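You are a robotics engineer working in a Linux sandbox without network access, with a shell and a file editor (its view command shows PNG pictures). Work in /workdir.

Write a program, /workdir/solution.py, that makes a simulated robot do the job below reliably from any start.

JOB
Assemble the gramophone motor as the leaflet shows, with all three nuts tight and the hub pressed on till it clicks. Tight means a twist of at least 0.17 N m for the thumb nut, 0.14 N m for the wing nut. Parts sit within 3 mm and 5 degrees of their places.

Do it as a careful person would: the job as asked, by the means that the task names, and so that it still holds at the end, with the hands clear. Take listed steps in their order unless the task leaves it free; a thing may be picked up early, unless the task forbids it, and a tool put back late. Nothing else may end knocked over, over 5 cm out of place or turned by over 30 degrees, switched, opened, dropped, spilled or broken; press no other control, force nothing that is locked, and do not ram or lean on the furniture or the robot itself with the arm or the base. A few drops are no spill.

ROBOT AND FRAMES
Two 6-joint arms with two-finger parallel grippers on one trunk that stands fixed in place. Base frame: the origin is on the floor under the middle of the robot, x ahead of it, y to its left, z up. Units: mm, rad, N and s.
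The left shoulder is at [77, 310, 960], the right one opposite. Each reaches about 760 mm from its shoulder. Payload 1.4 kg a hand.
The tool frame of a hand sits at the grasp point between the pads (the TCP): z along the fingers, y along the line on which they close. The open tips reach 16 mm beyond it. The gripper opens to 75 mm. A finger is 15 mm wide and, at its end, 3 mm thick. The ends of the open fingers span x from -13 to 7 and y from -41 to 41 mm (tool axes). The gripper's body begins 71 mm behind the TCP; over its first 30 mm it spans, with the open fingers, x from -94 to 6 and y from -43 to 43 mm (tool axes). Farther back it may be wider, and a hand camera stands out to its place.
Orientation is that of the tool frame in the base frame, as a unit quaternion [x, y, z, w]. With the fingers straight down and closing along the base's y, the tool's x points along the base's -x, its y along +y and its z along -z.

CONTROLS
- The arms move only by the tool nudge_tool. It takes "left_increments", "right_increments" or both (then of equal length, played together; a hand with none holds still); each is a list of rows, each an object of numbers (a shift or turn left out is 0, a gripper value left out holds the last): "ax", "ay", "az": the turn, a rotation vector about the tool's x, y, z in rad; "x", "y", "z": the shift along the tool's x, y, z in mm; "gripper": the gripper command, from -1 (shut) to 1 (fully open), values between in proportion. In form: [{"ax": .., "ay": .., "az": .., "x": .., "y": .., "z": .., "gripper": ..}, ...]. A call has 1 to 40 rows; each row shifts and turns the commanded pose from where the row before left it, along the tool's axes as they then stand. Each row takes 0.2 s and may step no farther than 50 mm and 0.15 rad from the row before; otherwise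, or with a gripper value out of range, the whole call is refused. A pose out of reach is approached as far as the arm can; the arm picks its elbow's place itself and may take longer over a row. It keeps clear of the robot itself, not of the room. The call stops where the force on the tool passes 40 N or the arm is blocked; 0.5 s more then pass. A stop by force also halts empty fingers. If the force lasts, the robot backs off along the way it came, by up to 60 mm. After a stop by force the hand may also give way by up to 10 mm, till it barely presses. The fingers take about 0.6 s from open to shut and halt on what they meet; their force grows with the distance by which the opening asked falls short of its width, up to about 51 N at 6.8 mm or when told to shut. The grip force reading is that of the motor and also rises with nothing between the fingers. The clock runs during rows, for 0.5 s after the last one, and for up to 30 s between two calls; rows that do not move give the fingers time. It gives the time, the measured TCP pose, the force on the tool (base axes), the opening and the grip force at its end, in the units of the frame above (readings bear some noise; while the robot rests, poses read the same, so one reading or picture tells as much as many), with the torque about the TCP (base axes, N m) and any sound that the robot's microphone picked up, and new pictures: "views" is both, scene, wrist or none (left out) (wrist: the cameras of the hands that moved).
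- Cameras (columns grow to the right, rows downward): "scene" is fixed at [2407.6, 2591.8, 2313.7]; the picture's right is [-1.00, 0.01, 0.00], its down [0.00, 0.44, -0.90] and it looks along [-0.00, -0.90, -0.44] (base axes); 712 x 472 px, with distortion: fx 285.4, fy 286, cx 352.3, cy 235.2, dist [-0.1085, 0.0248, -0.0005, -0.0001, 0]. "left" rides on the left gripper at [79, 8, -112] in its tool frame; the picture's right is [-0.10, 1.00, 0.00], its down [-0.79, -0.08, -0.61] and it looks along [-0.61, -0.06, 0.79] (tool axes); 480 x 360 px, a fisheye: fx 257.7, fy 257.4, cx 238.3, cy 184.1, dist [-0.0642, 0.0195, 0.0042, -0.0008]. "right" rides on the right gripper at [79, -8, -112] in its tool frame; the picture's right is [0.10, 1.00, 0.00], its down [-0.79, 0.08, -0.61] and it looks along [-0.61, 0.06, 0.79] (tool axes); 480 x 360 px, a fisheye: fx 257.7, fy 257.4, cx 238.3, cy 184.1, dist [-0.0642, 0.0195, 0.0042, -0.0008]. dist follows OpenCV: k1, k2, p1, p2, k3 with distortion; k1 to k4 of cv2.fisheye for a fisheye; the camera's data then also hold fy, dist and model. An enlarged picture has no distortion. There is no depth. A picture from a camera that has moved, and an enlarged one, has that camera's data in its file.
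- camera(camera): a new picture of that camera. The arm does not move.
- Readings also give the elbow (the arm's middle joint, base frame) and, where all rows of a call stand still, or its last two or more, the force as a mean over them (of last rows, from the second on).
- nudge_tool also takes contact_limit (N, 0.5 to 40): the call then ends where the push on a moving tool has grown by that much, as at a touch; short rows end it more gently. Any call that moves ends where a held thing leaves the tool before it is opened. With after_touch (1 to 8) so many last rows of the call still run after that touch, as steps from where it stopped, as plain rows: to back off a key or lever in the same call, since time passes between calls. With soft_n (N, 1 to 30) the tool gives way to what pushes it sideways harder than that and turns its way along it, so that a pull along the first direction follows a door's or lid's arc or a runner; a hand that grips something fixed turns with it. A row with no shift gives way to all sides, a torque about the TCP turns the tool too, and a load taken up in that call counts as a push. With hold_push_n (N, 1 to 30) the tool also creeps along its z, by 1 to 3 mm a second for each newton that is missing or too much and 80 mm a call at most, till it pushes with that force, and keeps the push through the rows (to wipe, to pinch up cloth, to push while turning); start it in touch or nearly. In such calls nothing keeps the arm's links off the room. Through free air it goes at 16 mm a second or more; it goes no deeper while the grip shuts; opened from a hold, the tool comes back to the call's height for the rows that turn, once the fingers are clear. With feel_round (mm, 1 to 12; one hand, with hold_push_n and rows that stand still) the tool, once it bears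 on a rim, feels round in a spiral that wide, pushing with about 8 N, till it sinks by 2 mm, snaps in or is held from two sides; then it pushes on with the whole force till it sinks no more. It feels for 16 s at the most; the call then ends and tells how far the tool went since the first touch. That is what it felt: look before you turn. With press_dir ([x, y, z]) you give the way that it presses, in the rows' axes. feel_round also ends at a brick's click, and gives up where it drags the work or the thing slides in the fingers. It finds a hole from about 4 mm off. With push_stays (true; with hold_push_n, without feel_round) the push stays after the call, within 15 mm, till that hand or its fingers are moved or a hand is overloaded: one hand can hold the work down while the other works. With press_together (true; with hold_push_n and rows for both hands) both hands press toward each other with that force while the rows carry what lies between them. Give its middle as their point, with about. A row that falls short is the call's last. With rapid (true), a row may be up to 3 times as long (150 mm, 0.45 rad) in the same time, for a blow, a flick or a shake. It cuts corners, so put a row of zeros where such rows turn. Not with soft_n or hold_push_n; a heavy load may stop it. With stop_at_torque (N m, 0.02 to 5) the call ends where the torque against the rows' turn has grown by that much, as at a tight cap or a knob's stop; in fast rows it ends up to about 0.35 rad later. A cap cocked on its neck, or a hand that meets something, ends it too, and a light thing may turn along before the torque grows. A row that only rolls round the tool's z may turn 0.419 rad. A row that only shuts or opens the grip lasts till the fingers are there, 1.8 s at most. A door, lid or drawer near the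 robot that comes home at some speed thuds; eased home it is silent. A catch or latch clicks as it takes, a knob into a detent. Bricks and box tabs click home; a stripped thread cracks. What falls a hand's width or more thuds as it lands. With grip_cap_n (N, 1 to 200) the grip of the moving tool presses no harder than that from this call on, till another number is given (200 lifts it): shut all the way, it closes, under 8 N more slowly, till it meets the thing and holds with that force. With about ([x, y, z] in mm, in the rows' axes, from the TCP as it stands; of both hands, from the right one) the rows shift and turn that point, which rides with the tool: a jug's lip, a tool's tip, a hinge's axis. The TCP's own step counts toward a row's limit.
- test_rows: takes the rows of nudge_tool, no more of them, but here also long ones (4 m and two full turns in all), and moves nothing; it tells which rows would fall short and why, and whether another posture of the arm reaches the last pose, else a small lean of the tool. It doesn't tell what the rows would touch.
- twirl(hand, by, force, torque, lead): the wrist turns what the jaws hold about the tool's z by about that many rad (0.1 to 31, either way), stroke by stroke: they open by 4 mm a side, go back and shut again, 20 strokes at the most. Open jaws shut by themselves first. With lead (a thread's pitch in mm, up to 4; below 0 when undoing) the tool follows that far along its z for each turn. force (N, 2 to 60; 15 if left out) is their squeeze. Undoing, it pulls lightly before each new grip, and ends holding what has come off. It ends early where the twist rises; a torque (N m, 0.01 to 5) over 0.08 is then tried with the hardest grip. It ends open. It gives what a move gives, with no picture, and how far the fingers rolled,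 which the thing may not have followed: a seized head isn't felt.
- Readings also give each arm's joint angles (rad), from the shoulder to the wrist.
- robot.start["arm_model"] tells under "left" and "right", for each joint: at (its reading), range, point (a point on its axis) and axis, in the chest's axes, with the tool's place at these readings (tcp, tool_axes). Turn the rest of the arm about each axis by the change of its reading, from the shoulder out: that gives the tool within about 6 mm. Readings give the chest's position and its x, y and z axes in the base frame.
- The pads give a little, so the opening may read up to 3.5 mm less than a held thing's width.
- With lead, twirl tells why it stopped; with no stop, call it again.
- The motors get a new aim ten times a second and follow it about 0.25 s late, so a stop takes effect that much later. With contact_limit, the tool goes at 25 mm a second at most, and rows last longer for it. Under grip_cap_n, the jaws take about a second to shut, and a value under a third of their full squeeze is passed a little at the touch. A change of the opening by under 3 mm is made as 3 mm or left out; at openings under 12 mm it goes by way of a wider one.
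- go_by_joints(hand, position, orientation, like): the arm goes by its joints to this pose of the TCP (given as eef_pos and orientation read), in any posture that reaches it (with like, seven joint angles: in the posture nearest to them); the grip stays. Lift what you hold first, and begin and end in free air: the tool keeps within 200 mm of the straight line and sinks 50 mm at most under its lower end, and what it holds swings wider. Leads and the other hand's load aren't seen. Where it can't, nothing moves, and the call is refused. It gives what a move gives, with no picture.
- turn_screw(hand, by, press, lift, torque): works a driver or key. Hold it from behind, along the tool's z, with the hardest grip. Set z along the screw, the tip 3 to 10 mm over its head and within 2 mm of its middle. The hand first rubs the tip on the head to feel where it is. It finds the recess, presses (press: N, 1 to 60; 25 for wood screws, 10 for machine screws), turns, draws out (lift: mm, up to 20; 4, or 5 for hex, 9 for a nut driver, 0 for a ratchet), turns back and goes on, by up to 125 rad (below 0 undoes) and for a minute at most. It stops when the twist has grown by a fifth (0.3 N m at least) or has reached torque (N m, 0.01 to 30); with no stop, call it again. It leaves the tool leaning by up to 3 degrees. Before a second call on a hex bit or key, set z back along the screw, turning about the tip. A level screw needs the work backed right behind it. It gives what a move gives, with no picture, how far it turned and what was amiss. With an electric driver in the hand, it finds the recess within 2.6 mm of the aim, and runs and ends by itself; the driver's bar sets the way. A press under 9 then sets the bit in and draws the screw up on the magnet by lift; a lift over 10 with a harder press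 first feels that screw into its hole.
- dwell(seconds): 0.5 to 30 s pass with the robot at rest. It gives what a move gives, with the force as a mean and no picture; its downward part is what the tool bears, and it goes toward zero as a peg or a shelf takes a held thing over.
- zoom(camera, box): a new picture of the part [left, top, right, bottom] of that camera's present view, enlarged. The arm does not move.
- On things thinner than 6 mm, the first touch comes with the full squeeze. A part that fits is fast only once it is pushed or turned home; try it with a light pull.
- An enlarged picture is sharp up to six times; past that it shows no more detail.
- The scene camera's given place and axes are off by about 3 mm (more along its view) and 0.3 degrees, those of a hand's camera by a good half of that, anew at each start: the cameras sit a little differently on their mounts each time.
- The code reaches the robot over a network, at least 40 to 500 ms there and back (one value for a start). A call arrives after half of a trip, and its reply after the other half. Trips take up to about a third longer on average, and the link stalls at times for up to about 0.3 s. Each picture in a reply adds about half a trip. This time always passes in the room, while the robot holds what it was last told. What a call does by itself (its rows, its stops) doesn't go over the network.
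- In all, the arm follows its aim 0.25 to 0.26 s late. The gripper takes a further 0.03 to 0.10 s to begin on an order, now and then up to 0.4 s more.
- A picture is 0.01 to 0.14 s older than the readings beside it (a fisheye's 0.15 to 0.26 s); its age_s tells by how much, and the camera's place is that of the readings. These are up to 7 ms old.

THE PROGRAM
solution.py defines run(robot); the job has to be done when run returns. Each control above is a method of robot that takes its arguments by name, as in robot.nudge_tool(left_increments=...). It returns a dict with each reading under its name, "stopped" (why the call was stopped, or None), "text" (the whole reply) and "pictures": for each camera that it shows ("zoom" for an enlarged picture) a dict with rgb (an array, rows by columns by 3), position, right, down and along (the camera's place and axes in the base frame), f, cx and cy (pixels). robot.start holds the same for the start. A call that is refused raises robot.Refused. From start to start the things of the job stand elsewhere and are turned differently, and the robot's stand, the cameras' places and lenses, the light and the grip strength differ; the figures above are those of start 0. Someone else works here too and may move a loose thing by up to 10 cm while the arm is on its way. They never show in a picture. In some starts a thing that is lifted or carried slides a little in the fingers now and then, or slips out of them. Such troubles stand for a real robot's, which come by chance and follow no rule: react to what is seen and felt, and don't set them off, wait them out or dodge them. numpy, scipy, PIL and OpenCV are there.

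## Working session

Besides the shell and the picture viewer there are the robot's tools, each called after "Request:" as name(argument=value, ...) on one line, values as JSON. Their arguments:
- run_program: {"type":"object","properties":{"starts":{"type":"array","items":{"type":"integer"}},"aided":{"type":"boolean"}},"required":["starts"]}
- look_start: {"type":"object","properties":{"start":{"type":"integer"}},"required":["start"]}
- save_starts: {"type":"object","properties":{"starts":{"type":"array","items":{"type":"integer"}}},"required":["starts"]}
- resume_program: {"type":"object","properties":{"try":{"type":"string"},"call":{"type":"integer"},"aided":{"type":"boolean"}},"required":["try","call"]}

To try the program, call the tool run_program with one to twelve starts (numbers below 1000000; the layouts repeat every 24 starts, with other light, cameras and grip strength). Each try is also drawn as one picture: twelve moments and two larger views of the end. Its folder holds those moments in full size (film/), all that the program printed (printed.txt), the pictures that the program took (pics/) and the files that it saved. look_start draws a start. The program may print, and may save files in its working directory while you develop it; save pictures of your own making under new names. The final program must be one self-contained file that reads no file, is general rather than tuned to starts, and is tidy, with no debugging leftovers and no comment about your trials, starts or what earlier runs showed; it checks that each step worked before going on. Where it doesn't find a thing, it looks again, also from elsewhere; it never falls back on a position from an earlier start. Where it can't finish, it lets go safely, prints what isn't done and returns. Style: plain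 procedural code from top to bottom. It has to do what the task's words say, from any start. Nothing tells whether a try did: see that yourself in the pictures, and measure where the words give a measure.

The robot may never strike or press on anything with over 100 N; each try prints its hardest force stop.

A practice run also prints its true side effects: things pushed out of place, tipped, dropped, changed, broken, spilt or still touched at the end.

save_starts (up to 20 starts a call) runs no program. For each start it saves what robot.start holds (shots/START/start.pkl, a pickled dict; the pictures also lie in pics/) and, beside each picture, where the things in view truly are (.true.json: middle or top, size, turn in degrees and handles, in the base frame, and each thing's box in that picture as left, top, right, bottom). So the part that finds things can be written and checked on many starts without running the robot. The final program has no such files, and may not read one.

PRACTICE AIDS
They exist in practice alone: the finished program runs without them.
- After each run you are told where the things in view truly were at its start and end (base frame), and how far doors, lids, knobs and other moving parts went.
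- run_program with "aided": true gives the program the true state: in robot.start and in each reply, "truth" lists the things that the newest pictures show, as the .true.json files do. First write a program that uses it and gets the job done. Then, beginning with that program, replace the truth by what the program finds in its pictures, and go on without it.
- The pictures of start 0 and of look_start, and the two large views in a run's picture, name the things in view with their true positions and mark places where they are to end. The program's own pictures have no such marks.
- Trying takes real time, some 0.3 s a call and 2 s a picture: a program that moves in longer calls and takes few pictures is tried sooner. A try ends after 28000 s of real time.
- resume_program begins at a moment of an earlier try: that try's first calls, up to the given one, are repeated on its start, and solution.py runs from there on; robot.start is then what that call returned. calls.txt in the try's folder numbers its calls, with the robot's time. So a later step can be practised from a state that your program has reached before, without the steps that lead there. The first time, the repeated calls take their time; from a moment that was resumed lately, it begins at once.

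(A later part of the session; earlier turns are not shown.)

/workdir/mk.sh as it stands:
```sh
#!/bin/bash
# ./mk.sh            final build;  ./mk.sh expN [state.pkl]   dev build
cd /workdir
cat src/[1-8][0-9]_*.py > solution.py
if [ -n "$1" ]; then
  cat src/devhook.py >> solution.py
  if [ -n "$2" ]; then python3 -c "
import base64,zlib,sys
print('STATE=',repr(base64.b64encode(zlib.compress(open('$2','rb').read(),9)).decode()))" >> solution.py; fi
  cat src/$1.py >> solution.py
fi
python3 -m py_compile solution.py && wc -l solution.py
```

Request:
run_program(starts=[2,5,8,13], aided=true)

```text
start 2: the program ran to its end; ended at 225 s after 98 calls; force stops 0; side effects: none; picture: runs/034_start2/film.png
truly, at the start (base frame, mm): spring barrel middle [623.0, 223.0, 768.0], turned 45.0 degrees; turntable spindle middle [570.0, -420.0, 805.0], turned -90.0 degrees; governor middle [570.0, -350.0, 789.0], turned -90.0 degrees; speed brake middle [497.0, -410.0, 790.0], turned -90.0 degrees; pillar middle [490.0, -285.0, 791.0], turned -90.0 degrees; pillar middle [490.0, -345.0, 791.0], turned -90.0 degrees; motor bridge middle [475.0, 183.0, 771.0], turned -90.0 degrees; pawl middle [341.0, -14.0, 757.0], turned 74.0 degrees; ratchet wheel middle [593.0, 44.0, 756.0], turned -95.0 degrees; thumb nut middle [411.0, -416.0, 759.0], turned -180.0 degrees; thumb nut middle [411.0, -297.0, 759.0], turned -51.0 degrees; wing nut middle [391.0, 87.0, 760.0], turned -32.0 degrees; turntable hub middle [594.0, -62.0, 768.0], turned -126.0 degrees; motor bed middle [465.0, -85.0, 804.0], turned -90.0 degrees; bridge rest middle [475.0, 183.0, 757.0], turned -90.0 degrees; repair board middle [475.0, -85.0, 746.0], turned -90.0 degrees
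truly, at the end (base frame, mm): spring barrel middle [465.0, -35.0, 786.0], turned -28.0 degrees; second wheel middle [570.0, -270.0, 788.0], turned -90.0 degrees; turntable spindle middle [570.0, -420.0, 805.0], turned -90.0 degrees; governor middle [570.0, -350.0, 789.0], turned -90.0 degrees; speed brake middle [497.0, -410.0, 790.0], turned -90.0 degrees; pillar middle [490.0, -285.0, 791.0], turned -90.0 degrees; pillar middle [490.0, -345.0, 791.0], turned -90.0 degrees; motor bridge middle [475.0, 183.0, 771.0], turned -90.0 degrees; pawl middle [341.0, -14.0, 757.0], turned 74.0 degrees; ratchet wheel middle [593.0, 44.0, 756.0], turned -95.0 degrees; thumb nut middle [411.0, -416.0, 759.0], turned -180.0 degrees; thumb nut middle [411.0, -297.0, 759.0], turned -51.0 degrees; wing nut middle [393.0, 85.0, 760.0], turned -32.0 degrees; turntable hub middle [594.0, -62.0, 768.0], turned -126.0 degrees; peg board middle [530.0, -345.0, 767.0], turned -90.0 degrees; bridge rest middle [475.0, 183.0, 757.0], turned -90.0 degrees
 8.4] head -31 tilt 90 TRUE [-74. 172.   8.] d [ 3.  1. -0.] yaw -32.0 tilt 90)
[74 t=186 r=465/303] checkpoint survey
[74 t=186 r=466/303] PLAN barrel left cost 2.5 leans 25 25 from [156.24 307.66  16.68] to SEAT
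[75 t=193 r=473/310]   travel left miss [ 0.8  2.3 -3.3 -0.1 -0.1  0.3] gap 74.9 
[76 t=193 r=476/311]   ov45 identify left [156.24 307.66  16.68] -> barrel (barrel merit 0.43 score 0.43 [158.9 308.2  16.7] head -1 tilt 1 TRUE [158. 308.  16.] d [-1. -0. -1.] yaw 45.0 tilt 0)
[78 t=197 r=483/318]   ov46 refit left barrel score 0.59/646 moved [-2.   2.2 -0.2  0.4  0.1  0.2] [156.9 310.4  16.4] head -2 tilt 1 TRUE [158. 308.  16.] d [ 1. -2. -0.] yaw 45.0 tilt 0
[79 t=198 r=485/320]     steer drop 0.0 miss [ 1.3  0.9  1.7  0.2 -0.2 -0.2] z 30.0 slack 0.2 Fz 0.6
[80 t=199 r=487/321]     steer drop 0.0 miss [ 1.1 -0.   1.8  0.2 -0.3 -0.2] z 29.9 slack -1.2 Fz -0.9
[81 t=200 r=487/322]     steer drop 0.0 miss [ 0.7 -0.   1.4 -0.2 -0.  -0.3] z 30.3 slack -2.2 Fz 0.0
[83 t=203 r=501/336]   took barrel True gap 56.2 grip force 57.1
[84 t=206 r=508/343]   travel left miss [ 1.6 -1.7  2.8 -0.1 -0.3 -0.3] gap 56.2 weight 3.4
[85 t=206 r=510/344]   ov47 held barrel True score 0.56 moved [-0.7 -0.1 -0.4  0.   0.6 -0. ] gap 56.2 [ -1.3  51.7 132.5] head -75 tilt 1 TRUE [  0.  53. 130.] d [ 1.  1. -2.] yaw -28.0 tilt 1
[86 t=206 r=512/345]   ov48 bed_offset left score 0.80/431 moved [-1.  -0.1  0.5 -0.3  0.3 -0.2] 
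[87 t=208 r=515/348]     steer drop 0.0 miss [-0.5 -0.4 -3.  -0.1  0.3 -0.4] z 149.3 slack -0.9 Fz -2.5
[88 t=208 r=516/349]   ov49 bed_offset left score 0.81/427 moved [-0.2 -0.3  0.3 -0.  -0.  -0. ] 
[89 t=209 r=519/352]     steer drop 6.0 miss [ 0.3 -0.8  6.4 -0.1  0.1 -0.2] z 142.9 slack -1.4 Fz -4.4
[90 t=210 r=521/354]     steer drop 2.8 miss [ 0.6 -0.4  1.7 -0.3  0.  -0.2] z 141.1 slack -0.3 Fz -2.7
[91 t=212 r=528/362]     steer drop 10.6 miss [-0.   0.5 12.5 -0.2  0.   0.6] z 128.6 slack 4.8 Fz -3.1
[91 t=212 r=528/362]   touch_down True goal [-2.19 52.57 50.58]
[92 t=216 r=547/380]   lowered, height 0.7
[96 t=219 r=558/391]   ov50 bed_offset left score 0.70/842 moved [-0.1 -0.3  0.7 -0.1  0.5 -0.1] 
[97 t=219 r=561/392]   ov51 HEIGHT barrel -0.1 score 0.57 [-0.4 50.1 33.9] head -75 tilt 0 TRUE [ 0. 50. 34.] d [ 0. -0.  0.] yaw -28.0 tilt 0
[97 t=219 r=561/392] checkpoint barrel
Stopped: dev stop
Not done: spindle, second wheel, governor, brake, left pillar, right pillar, bridge, left thumb nut, right thumb nut, pawl, ratchet, wing nut, hub

start 5: the program ran to its end; ended at 260 s after 110 calls; force stops 0; side effects: none; picture: runs/034_start5/film.png
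truly, at the start (base frame, mm): spring barrel middle [570.0, 115.0, 768.0], turned -90.0 degrees; second wheel middle [570.0, -270.0, 788.0], turned -90.0 degrees; turntable spindle middle [570.0, -420.0, 805.0], turned -90.0 degrees; governor middle [570.0, -350.0, 789.0], turned -90.0 degrees; speed brake middle [497.0, -410.0, 790.0], turned -90.0 degrees; pillar middle [490.0, -285.0, 791.0], turned -90.0 degrees; pillar middle [490.0, -345.0, 791.0], turned -90.0 degrees; motor bridge middle [475.0, 183.0, 771.0], turned -90.0 degrees; pawl middle [311.0, -9.0, 745.0], turned 88.0 degrees; ratchet wheel middle [537.0, 218.0, 756.0], turned 5.0 degrees; thumb nut middle [372.0, 134.0, 759.0], turned 75.0 degrees; thumb nut middle [328.0, -47.0, 759.0], turned 124.0 degrees; wing nut middle [352.0, -225.0, 760.0], turned -26.0 degrees; turntable hub middle [594.0, -11.0, 768.0], turned 95.0 degrees; bridge rest middle [475.0, 183.0, 757.0], turned -90.0 degrees; peg board middle [530.0, -345.0, 767.0], turned -90.0 degrees
truly, at the end (base frame, mm): spring barrel middle [465.0, -35.0, 786.0], turned -134.0 degrees; second wheel middle [570.0, -270.0, 788.0], turned -90.0 degrees; turntable spindle middle [570.0, -420.0, 805.0], turned -90.0 degrees; governor middle [570.0, -350.0, 789.0], turned -90.0 degrees; speed brake middle [497.0, -410.0, 790.0], turned -90.0 degrees; pillar middle [490.0, -285.0, 791.0], turned -90.0 degrees; pillar middle [490.0, -345.0, 791.0], turned -90.0 degrees; motor bridge middle [475.0, 183.0, 771.0], turned -90.0 degrees; pawl middle [311.0, -9.0, 745.0], turned 88.0 degrees; ratchet wheel middle [537.0, 218.0, 756.0], turned 5.0 degrees; thumb nut middle [372.0, 134.0, 759.0], turned 75.0 degrees; thumb nut middle [328.0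, -47.0, 759.0], turned 124.0 degrees; wing nut middle [354.0, -226.0, 760.0], turned -26.0 degrees; turntable hub middle [594.0, -11.0, 768.0], turned 95.0 degrees; peg board middle [530.0, -345.0, 767.0], turned -90.0 degrees; bridge rest middle [475.0, 183.0, 757.0], turned -90.0 degrees
=531/376]     steer drop 0.0 miss [-0.1  0.8 -1.5  0.1  0.4 -0.2] z 147.9 slack 1.1 Fz -4.5
[87 t=222 r=533/378]   ov48 bed_offset left score 0.71/464 moved [ 0.3  0.4 -0.   0.   0.   0.1] 
[88 t=224 r=536/381]     steer drop 6.0 miss [ 0.5 -0.   7.9 -0.   0.2 -0.1] z 139.8 slack -1.2 Fz -3.0
[89 t=226 r=547/392]     steer drop 9.4 miss [ 1.2 -0.4  2.6  0.4  0.2 -0.2] z 137.3 slack 12.9 Fz -0.9
[89 t=226 r=547/392]   touch_down False goal [-0.23 52.51 50.43]
[90 t=226 r=549/394]   ov49 held barrel True score 0.53 moved [ 0.  -0.1 -0.  -0.   0.2  0. ] gap 56.4 [ -0.4  50.8 122.4] head -60 tilt 0 TRUE [ -1.  51. 121.] d [-1.  0. -1.] yaw -132.0 tilt 0
[91 t=226 r=554/398]   ov50 bed_offset left score 0.68/446 moved [-0.4  0.2 -0.7  0.1  0.   0. ] 
[93 t=231 r=568/413]     steer drop 6.0 miss [ 0.7  1.4  1.8  0.6  0.3 -0.2] z 146.1 slack 3.2 Fz -2.3
[94 t=232 r=571/415]     steer drop 6.0 miss [ 1.2  0.4  6.2  0.4  0.1 -0.1] z 139.9 slack 2.9 Fz -2.2
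[95 t=233 r=573/417]     steer drop 0.3 miss [-0.5 -0.4  0.9 -0.2 -0.1  0.2] z 139.0 slack 2.1 Fz -5.1
[96 t=235 r=582/427]     steer drop 8.4 miss [ 0.3  0.1  1.7  0.4  0.4 -0. ] z 137.4 slack 16.2 Fz 0.1
[96 t=235 r=582/427]   touch_down False goal [ 0.32 53.01 50.61]
[97 t=235 r=585/429]   ov51 held barrel True score 0.52 moved [ 0.   0.  -0.1 -0.   0.1  0. ] gap 56.4 [  1.2  50.8 122.5] head -60 tilt 0 TRUE [  1.  51. 121.] d [-0.  0. -1.] yaw -132.0 tilt 0
[98 t=235 r=591/434]   ov52 bed_offset left score 0.69/448 moved [-0.7 -0.2 -0.8  0.1  0.  -0.1] 
[100 t=240 r=602/446]     steer drop 6.0 miss [-0.6  0.3  6.   0.4  0.3  0. ] z 146.6 slack 3.7 Fz -2.3
[101 t=241 r=605/449]     steer drop 6.0 miss [ 1.2 -1.1  7.9 -0.1 -0.3  0. ] z 138.7 slack 1.3 Fz -3.9
[102 t=242 r=608/452]     steer drop 0.3 miss [ 0.1  0.6 -1.6  0.1  0.  -0.1] z 140.2 slack 3.4 Fz -4.3
[103 t=244 r=619/463]     steer drop 9.7 miss [ 0.1 -1.2 13.9  0.1 -0.3  0.1] z 126.3 slack 6.1 Fz -4.6
[103 t=244 r=619/463]   touch_down True goal [-0.08 51.94 50.57]
[104 t=248 r=646/489]   lowered, height -0.0
[108 t=253 r=663/507]   ov53 bed_offset left score 0.64/807 moved [-0.4  0.9  0.7 -0.2  0.1 -0.1] 
[109 t=253 r=667/509]   ov54 HEIGHT barrel 0.3 score 0.56 [ 0.5 49.3 34.3] head -60 tilt 0 TRUE [ 0. 50. 34.] d [-1.  1. -0.] yaw -134.0 tilt 0
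[109 t=253 r=667/509] checkpoint barrel
Stopped: dev stop
Not done: spindle, second wheel, governor, brake, left pillar, right pillar, bridge, left thumb nut, right thumb nut, pawl, ratchet, wing nut, hub

start 8: the program ran to its end; ended at 278 s after 96 calls; force stops 0; side effects: none; picture: runs/034_start8/film.png
truly, at the start (base frame, mm): spring barrel middle [570.0, 165.0, 768.0], turned -90.0 degrees; second wheel middle [570.0, -220.0, 788.0], turned -90.0 degrees; turntable spindle middle [570.0, -370.0, 805.0], turned -90.0 degrees; governor middle [570.0, -300.0, 789.0], turned -90.0 degrees; speed brake middle [497.0, -360.0, 790.0], turned -90.0 degrees; pillar middle [490.0, -235.0, 791.0], turned -90.0 degrees; pillar middle [490.0, -295.0, 791.0], turned -90.0 degrees; motor bridge middle [475.0, 233.0, 771.0], turned -90.0 degrees; pawl middle [404.0, 189.0, 757.0], turned -29.0 degrees; ratchet wheel middle [555.0, 300.0, 756.0], turned -121.0 degrees; thumb nut middle [430.0, -353.0, 759.0], turned -115.0 degrees; thumb nut middle [296.0, -253.0, 747.0], turned 25.0 degrees; wing nut middle [339.0, 1.0, 760.0], turned -144.0 degrees; turntable hub middle [620.0, 66.0, 768.0], turned -178.0 degrees; bridge rest middle [475.0, 233.0, 757.0], turned -90.0 degrees; motor bed middle [465.0, -35.0, 804.0], turned -90.0 degrees
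truly, at the end (base frame, mm): spring barrel middle [465.0, 15.0, 786.0], turned -134.0 degrees; second wheel middle [570.0, -220.0, 788.0], turned -90.0 degrees; turntable spindle middle [570.0, -370.0, 805.0], turned -90.0 degrees; governor middle [570.0, -300.0, 789.0], turned -90.0 degrees; speed brake middle [497.0, -360.0, 790.0], turned -90.0 degrees; pillar middle [490.0, -235.0, 791.0], turned -90.0 degrees; pillar middle [490.0, -295.0, 791.0], turned -90.0 degrees; motor bridge middle [475.0, 233.0, 771.0], turned -90.0 degrees; pawl middle [404.0, 189.0, 757.0], turned -29.0 degrees; ratchet wheel middle [555.0, 300.0, 756.0], turned -121.0 degrees; thumb nut middle [430.0, -353.0, 759.0], turned -115.0 degrees; thumb nut middle [296.0, -253.0, 747.0], turned 25.0 degrees; wing nut middle [341.0, 2.0, 760.0], turned -144.0 degrees; turntable hub middle [620.0, 66.0, 768.0], turned -178.0 degrees; bridge rest middle [475.0, 233.0, 757.0], turned -90.0 degrees; peg board middle [530.0, -295.0, 767.0], turned -90.0 degrees
=550/361]   ov43 identify left [-58. 232.   0.] -> pawl (pawl merit 0.76 score 0.77 [-64.9 224.5   5.6] head -132 tilt 1 TRUE [-61. 224.   5.] d [ 4. -1. -1.] yaw -29.0 tilt 0)
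[73 t=231 r=550/361] checkpoint survey
[73 t=231 r=550/361] PLAN barrel left cost 1.4 leans 20 20 from [105.46 200.83  16.27] to SEAT
[74 t=240 r=560/370]   travel left miss [ 2.  -2.7 -0.5 -0.  -0.  -0.5] gap 75.0 
[75 t=240 r=563/371]   ov44 identify left [105.46 200.83  16.27] -> barrel (barrel merit 0.44 score 0.46 [104.4 198.9  16.7] head 6 tilt 1 TRUE [105. 200.  16.] d [ 1.  1. -1.] yaw -90.0 tilt 0)
[77 t=244 r=570/377]   ov45 refit left barrel score 0.51/645 moved [-0.2  0.2  0.5  0.  -0.2 -0.7] [104.2 199.   17.2] head -21 tilt 1 TRUE [105. 200.  16.] d [ 1.  1. -1.] yaw -90.0 tilt 0
[78 t=246 r=572/380]     steer drop 0.0 miss [ 0.1 -0.7 -1.4  0.  -0.3  0. ] z 34.1 slack 1.4 Fz 0.2
[80 t=251 r=593/400]   took barrel True gap 57.0 grip force 50.9
[81 t=254 r=600/408]   travel left miss [-1.  -1.3  4.2 -0.1 -0.5 -0.5] gap 56.1 weight 4.4
[82 t=254 r=602/409]   ov46 held barrel True score 0.59 moved [-1.  -0.2  0.5 -0.1  2.3  0.1] gap 56.1 [  0.3  49.6 130.2] head -60 tilt 3 TRUE [  1.  51. 128.] d [ 1.  1. -2.] yaw -133.0 tilt 2
[83 t=254 r=605/412]   ov47 bed_offset left score 0.76/455 moved [-0.1 -0.   1.4 -0.1  0.2 -0.1] 
[84 t=256 r=610/417]     steer drop 0.0 miss [ 0.1 -0.2 -1.7 -1.  -0.1 -0.2] z 150.6 slack -1.8 Fz -2.0
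[85 t=256 r=611/418]   ov48 bed_offset left score 0.77/463 moved [ 0.2  0.3 -0.2 -0.  -0.   0.1] 
[86 t=258 r=616/422]     steer drop 6.0 miss [ 1.9 -0.9  5.6 -0.7 -0.1  0. ] z 144.4 slack -2.0 Fz -3.6
[87 t=259 r=619/425]     steer drop 2.2 miss [ 0.8  0.1  1.7 -0.  -0.1  0. ] z 142.7 slack -1.4 Fz -5.2
[88 t=260 r=621/428]     steer drop 0.5 miss [ 0.6 -0.1 -0.4 -0.1 -0.  -0.1] z 143.1 slack -0.5 Fz -4.6
[89 t=262 r=632/438]     steer drop 10.4 miss [ 0.5 -0.7 13.7  0.3 -0.   0.1] z 129.4 slack 2.6 Fz -3.7
[89 t=262 r=632/438]   touch_down True goal [-1.86 53.62 52.68]
[90 t=266 r=655/461]   lowered, height 0.6
[94 t=272 r=681/488]   ov49 bed_offset left score 0.69/833 moved [-0.   0.3  1.1 -0.1  0.3 -0. ] 
[95 t=272 r=685/489]   ov50 HEIGHT barrel -0.1 score 0.58 [ 0.3 49.7 33.9] head -60 tilt 0 TRUE [ 0. 50. 34.] d [-0.  0.  0.] yaw -134.0 tilt 0
[95 t=272 r=685/489] checkpoint barrel
Stopped: dev stop
Not done: spindle, second wheel, governor, brake, left pillar, right pillar, bridge, left thumb nut, right thumb nut, pawl, ratchet, wing nut, hub

start 13: the program ran to its end; ended at 221 s after 93 calls; force stops 0; side effects: none; picture: runs/034_start13/film.png
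truly, at the start (base frame, mm): spring barrel middle [572.0, 185.0, 768.0], turned 44.0 degrees; second wheel middle [570.0, -220.0, 788.0], turned -90.0 degrees; turntable spindle middle [570.0, -370.0, 805.0], turned -90.0 degrees; governor middle [570.0, -300.0, 789.0], turned -90.0 degrees; speed brake middle [497.0, -360.0, 790.0], turned -90.0 degrees; pillar middle [490.0, -235.0, 791.0], turned -90.0 degrees; pillar middle [490.0, -295.0, 791.0], turned -90.0 degrees; motor bridge middle [475.0, 233.0, 771.0], turned -90.0 degrees; pawl middle [378.0, -245.0, 757.0], turned -55.0 degrees; ratchet wheel middle [601.0, 26.0, 756.0], turned 115.0 degrees; thumb nut middle [412.0, 253.0, 759.0], turned -28.0 degrees; thumb nut middle [431.0, -284.0, 759.0], turned -73.0 degrees; wing nut middle [353.0, 182.0, 760.0], turned 145.0 degrees; turntable hub middle [645.0, 306.0, 756.0], turned -58.0 degrees; bridge rest middle [475.0, 233.0, 757.0], turned -90.0 degrees; peg board middle [530.0, -295.0, 767.0], turned -90.0 degrees
truly, at the end (base frame, mm): spring barrel middle [465.0, 15.0, 786.0], turned -13.0 degrees; second wheel middle [570.0, -220.0, 788.0], turned -90.0 degrees; turntable spindle middle [570.0, -370.0, 805.0], turned -90.0 degrees; governor middle [570.0, -300.0, 789.0], turned -90.0 degrees; speed brake middle [497.0, -360.0, 790.0], turned -90.0 degrees; pillar middle [490.0, -235.0, 791.0], turned -90.0 degrees; pillar middle [490.0, -295.0, 791.0], turned -90.0 degrees; motor bridge middle [475.0, 233.0, 771.0], turned -90.0 degrees; pawl middle [378.0, -245.0, 757.0], turned -55.0 degrees; ratchet wheel middle [601.0, 26.0, 756.0], turned 115.0 degrees; thumb nut middle [412.0, 253.0, 759.0], turned -28.0 degrees; thumb nut middle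 [431.0, -284.0, 759.0], turned -73.0 degrees; wing nut middle [355.0, 181.0, 760.0], turned 145.0 degrees; turntable hub middle [645.0, 306.0, 756.0], turned -58.0 degrees; bridge rest middle [475.0, 233.0, 757.0], turned -90.0 degrees; peg board middle [530.0, -295.0, 767.0], turned -90.0 degrees
truly, parts that move: pizza box lid flap turns from 90 (shut) to 0 (open) degrees: 0 at the start, 0 to 0 on the way, 0 at the end
88.7   7.2] head 0 tilt 0 TRUE [-53. 288.   7.] d [ 1. -1. -0.] yaw -28.0 tilt 0)
[71 t=171 r=432/294]   ov39 identify left [-114.  216.    0.] -> wing nut (wing nut merit 0.52 score 0.61 [-113.9  217.6    8.1] head 31 tilt 90 TRUE [-112.  217.    8.] d [ 2. -1. -0.] yaw 145.0 tilt 90)
[71 t=171 r=432/294] checkpoint survey
[71 t=171 r=432/294] PLAN barrel left cost 1.5 leans 19 20 from [109.02 220.96  16.62] to SEAT
[72 t=186 r=441/303]   travel left miss [ 1.9  2.1 -2.1  0.3  0.2  0. ] gap 75.0 
[73 t=186 r=445/304]   ov40 identify left [109.02 220.96  16.62] -> barrel (barrel merit 0.45 score 0.45 [106.5 219.1  16.5] head 139 tilt 0 TRUE [107. 220.  16.] d [ 1.  1. -0.] yaw 44.0 tilt 0)
[75 t=191 r=453/312]   ov41 refit left barrel score 0.55/644 moved [ 1.1  1.   0.5  0.1 -0.6 -0.8] [107.6 220.   17. ] head -4 tilt 1 TRUE [107. 220.  16.] d [-1. -0. -1.] yaw 44.0 tilt 0
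[76 t=193 r=455/314]     steer drop 0.0 miss [-0.8  0.8 -2.3  0.1 -0.1  0. ] z 34.7 slack 4.6 Fz 1.1
[77 t=194 r=457/315]     steer drop 0.0 miss [-1.1  0.3 -1.   0.1 -0.1  0. ] z 33.4 slack 5.1 Fz -0.3
[79 t=198 r=479/337]   took barrel True gap 56.4 grip force 54.5
[80 t=200 r=485/343]   travel left miss [ 0.1 -1.2 -0.2 -0.3 -0.5 -0.1] gap 56.4 weight 4.1
[81 t=200 r=486/345]   ov42 held barrel True score 0.52 moved [-0.9 -0.1 -0.5 -0.   0.2  0. ] gap 56.4 [ -0.3  50.3 135.9] head -60 tilt 1 TRUE [  0.  50. 134.] d [ 0. -0. -2.] yaw -12.0 tilt 1
[82 t=200 r=489/347]   ov43 bed_offset left score 0.78/461 moved [ 0.2 -0.4  0.9 -0.1  0.4 -0.2] 
[83 t=203 r=493/350]     steer drop 0.0 miss [ 0.7 -0.5  2.1 -0.3 -0.1  0. ] z 142.3 slack -3.0 Fz -4.6
[84 t=203 r=494/351]   ov44 bed_offset left score 0.77/448 moved [-0.4 -0.2 -0.2 -0.   0.  -0.1] 
[85 t=204 r=497/354]     steer drop 4.1 miss [-0.  -0.7  1.8 -0.2  0.1 -0.1] z 140.1 slack -1.2 Fz -2.8
[86 t=207 r=505/363]     steer drop 11.8 miss [ 0.4 -0.4 14.3  0.1  0.5 -0.1] z 125.8 slack 2.3 Fz -3.0
[86 t=207 r=505/363]   touch_down True goal [-1.49 51.02 48.25]
[87 t=210 r=523/380]   lowered, height 0.7
[91 t=214 r=537/394]   ov45 bed_offset left score 0.70/804 moved [-0.   0.3  1.1 -0.3  0.3 -0.2] 
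[92 t=214 r=541/396]   ov46 HEIGHT barrel 0.1 score 0.56 [ 0.2 50.  34.1] head -60 tilt 0 TRUE [ 0. 50. 34.] d [-0. -0. -0.] yaw -13.0 tilt 0
[92 t=214 r=541/396] checkpoint barrel
Stopped: dev stop
Not done: spindle, second wheel, governor, brake, left pillar, right pillar, bridge, left thumb nut, right thumb nut, pawl, ratchet, wing nut, hub
```

```bash
cd /workdir; ls -la --time-style=full-iso runs/034*/printed.txt runs/034*/ov_001.jpg; cut -c1-230 runs/034_start5/printed.txt | head -75
```

```text
-rw-r--r-- 1 agent agent 68263 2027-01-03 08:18:04.959196845 +0000 runs/034_start13/ov_001.jpg
-rw-r--r-- 1 agent agent  9589 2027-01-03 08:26:56.410856520 +0000 runs/034_start13/printed.txt
-rw-r--r-- 1 agent agent 70669 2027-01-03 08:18:02.923727526 +0000 runs/034_start2/ov_001.jpg
-rw-r--r-- 1 agent agent 10797 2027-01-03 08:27:16.137215508 +0000 runs/034_start2/printed.txt
-rw-r--r-- 1 agent agent 58974 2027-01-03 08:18:04.205444590 +0000 runs/034_start5/ov_001.jpg
-rw-r--r-- 1 agent agent 12102 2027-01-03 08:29:01.602685018 +0000 runs/034_start5/printed.txt
-rw-r--r-- 1 agent agent 72998 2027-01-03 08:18:02.637598247 +0000 runs/034_start8/ov_001.jpg
-rw-r--r-- 1 agent agent 10462 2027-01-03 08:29:19.740669618 +0000 runs/034_start8/printed.txt
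[3 t=4 r=10/8] ov1 sight left score 0.61 off [ 22.9 -99.9  21.9  -5.6   0.3   1.7] resid [ 0.2 -0.1 -0.8 -0.4 -0.2 -0.1]
[4 t=4 r=13/11] ov2 sight left score 0.66 off [-0.2  1.1  2.7  0.3  0.4  0.2] resid [0.1 0.3 0.7 0.1 0.1 0.1]
[6 t=9 r=19/17]   travel left miss [ 0.6 -0.2  0.5  0.1  0.1  0. ] gap 74.9 
[7 t=9 r=21/19] ov3 sight left score 0.64 off [-8.8  3.1 -4.4 -0.1  1.2  0.1] resid [-0.3  0.2  0.4 -0.1  0.6  0.2]
[8 t=12 r=24/22]   travel left miss [ 45.6 -59.6   2.    6.    5.3   0.3] gap 74.9 
[9 t=12 r=26/24] ov4 sight left score 0.58 off [-0.2  0.5  1.3 -0.3  0.6 -0. ] resid [-0.3  0.2  0.8 -0.2  0.5 -0. ]
[10 t=15 r=31/28]   travel left miss [ 0.  -0.5  2.7 -0.4 -0.1 -0.3] gap 74.9 
[11 t=15 r=33/30] ov5 sight left score 0.65 off [-0.9  0.2  1.2  0.3  0.4  0.3] resid [-0.3 -0.   0.2  0.1  0.2  0.2]
[12 t=18 r=37/34]   travel left miss [ 43.8 -39.8  -2.3   3.7   4.6  -0.1] gap 74.9 
[13 t=18 r=39/36] ov6 sight left score 0.69 off [ 0.6 -0.7 -0.2 -0.3  0.1  0. ] resid [ 0.3 -0.3 -0.2 -0.2  0.1  0. ]
[14 t=21 r=42/39]   travel left miss [-0.7 -0.2  0.4 -0.3 -0.3 -0.1] gap 74.9 
[15 t=21 r=44/41] ov7 sight left score 0.60 off [ 0.3  1.4  4.1  0.2 -0.1 -0.1] resid [-0.8  0.9  1.2  0.2  0.3 -0.1]
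[16 t=24 r=49/45]   travel left miss [-0.2  0.6 -1.9  0.1  0.6 -0.3] gap 74.9 
[17 t=24 r=51/48] ov8 sight left score 0.66 off [ 1.2  0.3  3.9  0.1 -0.5  0.2] resid [ 0.6  0.7  1.7  0.1 -0.3  0.2]
[18 t=27 r=55/51]   travel left miss [ 65.7 -44.9   1.7   3.5   5.2  -0.2] gap 74.9 
[19 t=27 r=57/52] ov9 sight left score 0.69 off [-1.6 -1.7  0.7  0.2 -0.2 -0. ] resid [-1.1 -1.2  0.5  0.3 -0.3 -0. ]
[19 t=27 r=57/52] checkpoint cal_left
[20 t=32 r=62/58]   travel left miss [-0.4  0.5  1.4 -0.  -0.1  0.5] gap 74.9 
[21 t=32 r=65/61] ov10 stand bridge rest score 0.60 [  7.24 270.84   0.  ] [  7.2 270.8   5. ] head 0 tilt 0 TRUE [ 10. 268.   5.] d [ 3. -3.  0.] yaw -90.0 tilt 0
[22 t=35 r=69/65]   travel left miss [ 0.6 -2.5 -1.7  0.1  0.2 -0.4] gap 74.9 
[23 t=35 r=71/66] ov11 stand leaflet score 0.55 [209.27   5.63 -12.  ] [304.8  -8.3 120.5] head -8 tilt 0 TRUE unseen
[26 t=42 r=85/79] ov12 sight right score 0.57 off [-0.7 -9.3  2.9  1.2  0.4 -1.3] resid [ 0.2 -0.3  0.1  0.5  0.4  0.3]
[27 t=42 r=89/82] ov13 sight right score 0.66 off [-0.7  0.4  1.6  0.4  0.2  0. ] resid [-0.2  0.2  0.5  0.1  0.1  0. ]
[29 t=46 r=95/88]   travel right miss [-1.5 -1.   1.4  0.1 -0.1 -0.1] gap 74.9 
[30 t=46 r=97/89] ov14 sight right score 0.69 off [-0.1 -0.8  2.8  0.6  0.2  0. ] resid [-0.5  0.   0.9  0.4  0.3  0.1]
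[31 t=50 r=100/93]   travel right miss [ 0.5 -1.8 -1.5 -2.9  4.1 -0.6] gap 74.9 
[32 t=50 r=103/95] ov15 sight right score 0.70 off [ 0.7 -2.2 -0.5  0.  -0.2 -0.5] resid [ 0.3 -1.  -0.5  0.1 -0.1 -0.3]
[33 t=53 r=107/99]   travel right miss [-1.9  0.3  0.4 -0.3 -0.2  0.3] gap 74.9 
[34 t=53 r=109/101] ov16 sight right score 0.71 off [ 1.5  0.5  0.3  0.5 -0.1  0.3] resid [ 0.4 -0.  -0.   0.2  0.   0.2]
[35 t=56 r=113/105]   travel right miss [-0.5  0.8 -0.5  0.3  0.4 -0. ] gap 74.9 
[36 t=56 r=116/107] ov17 sight right score 0.68 off [-0.2 -1.3  0.8  0.1  0.  -0.2] resid [-0.  -0.6  0.6  0.  -0.  -0.1]
[37 t=59 r=120/112]   travel right miss [-1.5 -0.8 -0.6 -0.   0.2 -0.1] gap 74.9 
[38 t=59 r=122/113] ov18 sight right score 0.67 off [ 1.4  1.  -0.6  0.3  0.3  0.3] resid [ 0.6  0.4 -0.4  0.2  0.2  0.3]
[39 t=62 r=127/117]   travel right miss [ 1.4  0.8 -0.2  0.1  0.1  0. ] gap 74.9 
[40 t=62 r=129/120] ov19 sight right score 0.66 off [ 1.3  2.2  1.7 -0.1 -0.1 -0.1] resid [ 0.3  1.   0.6 -0.2 -0.  -0.1]
[41 t=65 r=133/124]   travel right miss [ 0.2  0.8 -1.7 -1.6  5.   0.4] gap 74.9 
[42 t=65 r=135/125] ov20 sight right score 0.70 off [-0.4  2.3  0.   0.4 -0.3  0.1] resid [-0.4  1.2 -0.2  0.2 -0.2  0. ]
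[42 t=65 r=135/125] checkpoint cal_right
[43 t=71 r=143/132]   travel right miss [-0.7 -1.5 -0.4 -0.3  0.2 -0.3] gap 74.9 
[44 t=71 r=145/134] ov21 stand peg board score 0.65 [  67.1 -261.7    0. ] [  67.1 -261.7   12.2] head -0 tilt 0 TRUE [  65. -260.   15.] d [-2.  2.  3.] yaw -90.0 tilt 0
[45 t=73 r=148/137]   travel right miss [-1.  -0.8 -0.2  0.   0.2 -0.2] gap 74.9 
[46 t=73 r=150/138] ov22 spots []
[47 t=75 r=154/142]   travel right miss [-1.8  2.3 -0.2  0.1  0.2  0.4] gap 74.9 
[48 t=75 r=156/144] ov23 spots [(-146, 66), (-162, 70), (-114, -132)]
[49 t=75 r=174/146]   ov24 identify right [-146.   66.    0.] -> None (left thumb nut merit 0.14 score 0.20 [-155.9   77.4   -1.9] head -2 tilt 0 TRUE [-137.   38.    7.] d [ 19. -39.   9.] yaw 124.0 tilt 0)
[50 t=75 r=196/158]   ov25 identify right [-162.   70.    0.] -> None (pawl merit 0.21 score 0.33 [-154.5   76.8   -6.9] head -15 tilt 0 TRUE [-154.   76.   -7.] d [ 0. -1. -0.] yaw 88.0 tilt 0)
[51 t=75 r=233/170]   ov26 identify right [-114. -132.    0.] -> wing nut (wing nut merit 0.49 score 0.53 [-114.  -139.3    8.2] head 153 tilt 90 TRUE [-113. -140.    8.] d [ 1. -1. -0.] yaw -26.0 tilt 90)
[52 t=113 r=256/193]   travel right miss [-1.   0.1 -0.8  0.   0.3  0. ] gap 74.9 
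[53 t=113 r=258/195] ov27 spots [(-166, 74), (-142, 30), (2, -160), (98, -164), (132, -160)]
[54 t=113 r=274/197]   ov28 identify right [-166.   74.    0.] -> pawl (pawl merit 0.56 score 0.58 [-155.8   72.7   -6.7] head -15 tilt 0 TRUE [-154.   76.   -7.] d [ 2.  3. -0.] yaw 88.0 tilt 0)
[55 t=113 r=303/216]   ov29 identify right [-142.   30.    0.] -> left thumb nut (left thumb nut merit 0.41 score 0.42 [-139.4   35.9    7.3] head -1 tilt 0 TRUE [-137.   38.    7.] d [ 2.  2. -0.] yaw 124.0 tilt 0)
[56 t=113 r=317/225]   ov30 identify right [   2. -160.    0.] -> None (ratchet merit 0.08 score 0.29 [   5.4 -147.3   20.8] head 159 tilt 75 TRUE [ 72. 303.   4.] d [ 67. 450. -17.] yaw 5.0 tilt 0)
[57 t=113 r=334/232]   ov31 identify right [  98. -164.    0.] -> None (right thumb nut merit -0.03 score 0.24 [  81.3 -181.9   13.4] head 152 tilt 134 TRUE [-137.   38.    7.] d [-218.  220.   -6.] yaw 124.0 tilt 0)
[58 t=113 r=347/240]   ov32 identify right [ 132. -160.    0.] -> None (ratchet merit -0.09 score 0.24 [ 136.3 -150.2   17.2] head -2 tilt 44 TRUE [ 72. 303.   4.] d [-64. 453. -13.] yaw 5.0 tilt 0)
[60 t=158 r=365/257]   travel left miss [-0.7  1.6 -2.8  0.3  0.3 -0.1] gap 74.9 
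[61 t=158 r=367/259] ov33 spots [(128, 202), (156, 56), (212, 210), (116, 170), (78, 194), (224, 182), (80, 216), (116, 76), (146, 90)]
[62 t=158 r=380/260]   ov34 identify left [128. 202.   0.] -> barrel (barrel merit 0.40 score 0.40 [106.5 201.   16.3] head -154 tilt 0 TRUE [105. 200.  16.] d [-1. -1. -0.] yaw -90.0 tilt 0)
[63 t=158 r=398/271]   ov35 identify left [156.  56.   0.] -> hub (hub merit 0.66 score 0.66 [130.7  74.1  16.2] head 162 tilt 1 TRUE [129.  74.  16.] d [-2. -0. -0.] yaw 95.0 tilt 0)
[64 t=158 r=413/281]   ov36 identify left [212. 210.   0.] -> None (ratchet merit 0.16 score 0.21 [219.9 184.5   8.2] head -178 tilt 90 TRUE [ 72. 303.   4.] d [-148.  119.   -4.] yaw 5.0 tilt 0)
[65 t=158 r=423/286]   ov37 identify left [224. 182.   0.] -> None (right thumb nut merit 0.25 score 0.28 [247.8 154.4  -4.9] head 4 tilt 0 TRUE [-93. 219.   7.] d [-341.   65.   12.] yaw 75.0 tilt 0)
[66 t=185 r=432/295]   travel left miss [-0.1  0.4  2.6 -0.  -0.3  0.3] gap 74.9 
[67 t=185 r=434/296] ov38 spots [(76, 304), (212, 212), (132, 98), (158, 394)]
[68 t=185 r=441/298]   ov39 identify left [ 76. 304.   0.] -> ratchet (ratchet merit 0.43 score 0.45 [ 72.7 303.7   4.2] head 117 tilt 0 TRUE [ 72. 303.   4.] d [-1. -1. -0.] yaw 5.0 tilt 0)
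[69 t=185 r=450/306]   ov40 identify left [212. 212.   0.] -> None (right thumb nut merit 0.10 score 0.46 [214.5 197.5   1.4] head 155 tilt 137 TRUE [-93. 219.   7.] d [-307.   22.    6.] yaw 75.0 tilt 0)
[70 t=185 r=455/309]   ov41 identify left [158. 394.   0.] -> None (right thumb nut merit -0.16 score 0.31 [123.9 392.1  13.8] head -156 tilt 108 TRUE [-93. 219.   7.] d [-217. -173.   -7.] yaw 75.0 tilt 0)
[71 t=197 r=461/314]   travel left miss [ 0.5 -0.6  1.5  0.1 -0.  -0.1] gap 74.9 
[72 t=197 r=463/316] ov42 spots [(-96, 216), (-162, 88)]
[73 t=197 r=467/317]   ov43 identify left [-96. 216.   0.] -> right thumb nut (right thumb nut merit 0.62 score 0.64 [-95.6 219.8   7.2] head 0 tilt 1 TRUE [-93. 219.   7.] d [ 3. -1. -0.] yaw 75.0 tilt 0)
[73 t=197 r=467/317] checkpoint survey
[73 t=197 r=468/317] PLAN barrel left cost 1.6 leans 20 20 from [106.47 200.98  16.32] to SEAT
[74 t=203 r=474/324]   travel left miss [ 0.8 -0.4 -2.7  0.2 -0.   0. ] gap 74.9 
[75 t=203 r=479/325]   ov44 identify left [106.47 200.98  16.32] -> barrel (barrel merit 0.46 score 0.46 [105.4 199.2  16.6] head -3 tilt 1 TRUE [105. 200.  16.] d [-0.  1. -1.] yaw -90.0 tilt 0)
[77 t=208 r=487/333]   ov45 refit left barrel score 0.50/644 moved [-0.3  1.2  0.5 -0.   0.  -0.6] [105.2 200.4  17.1] head -19 tilt 1 TRUE [105. 200.  16.] d [-0. -0. -1.] yaw -90.0 tilt 0
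[78 t=210 r=490/336]     steer drop 0.0 miss [-0.5  0.6 -1.7  0.1  0.3  0.1] z 34.3 slack 3.9 Fz 0.8
[79 t=211 r=491/337]     steer drop 0.0 miss [ 1.5 -0.4  1.6 -0.1 -0.2  0.1] z 31.0 slack 1.8 Fz 1.3
```

```bash
cd /workdir && ./mk.sh full
```

```text
2262 solution.py
```

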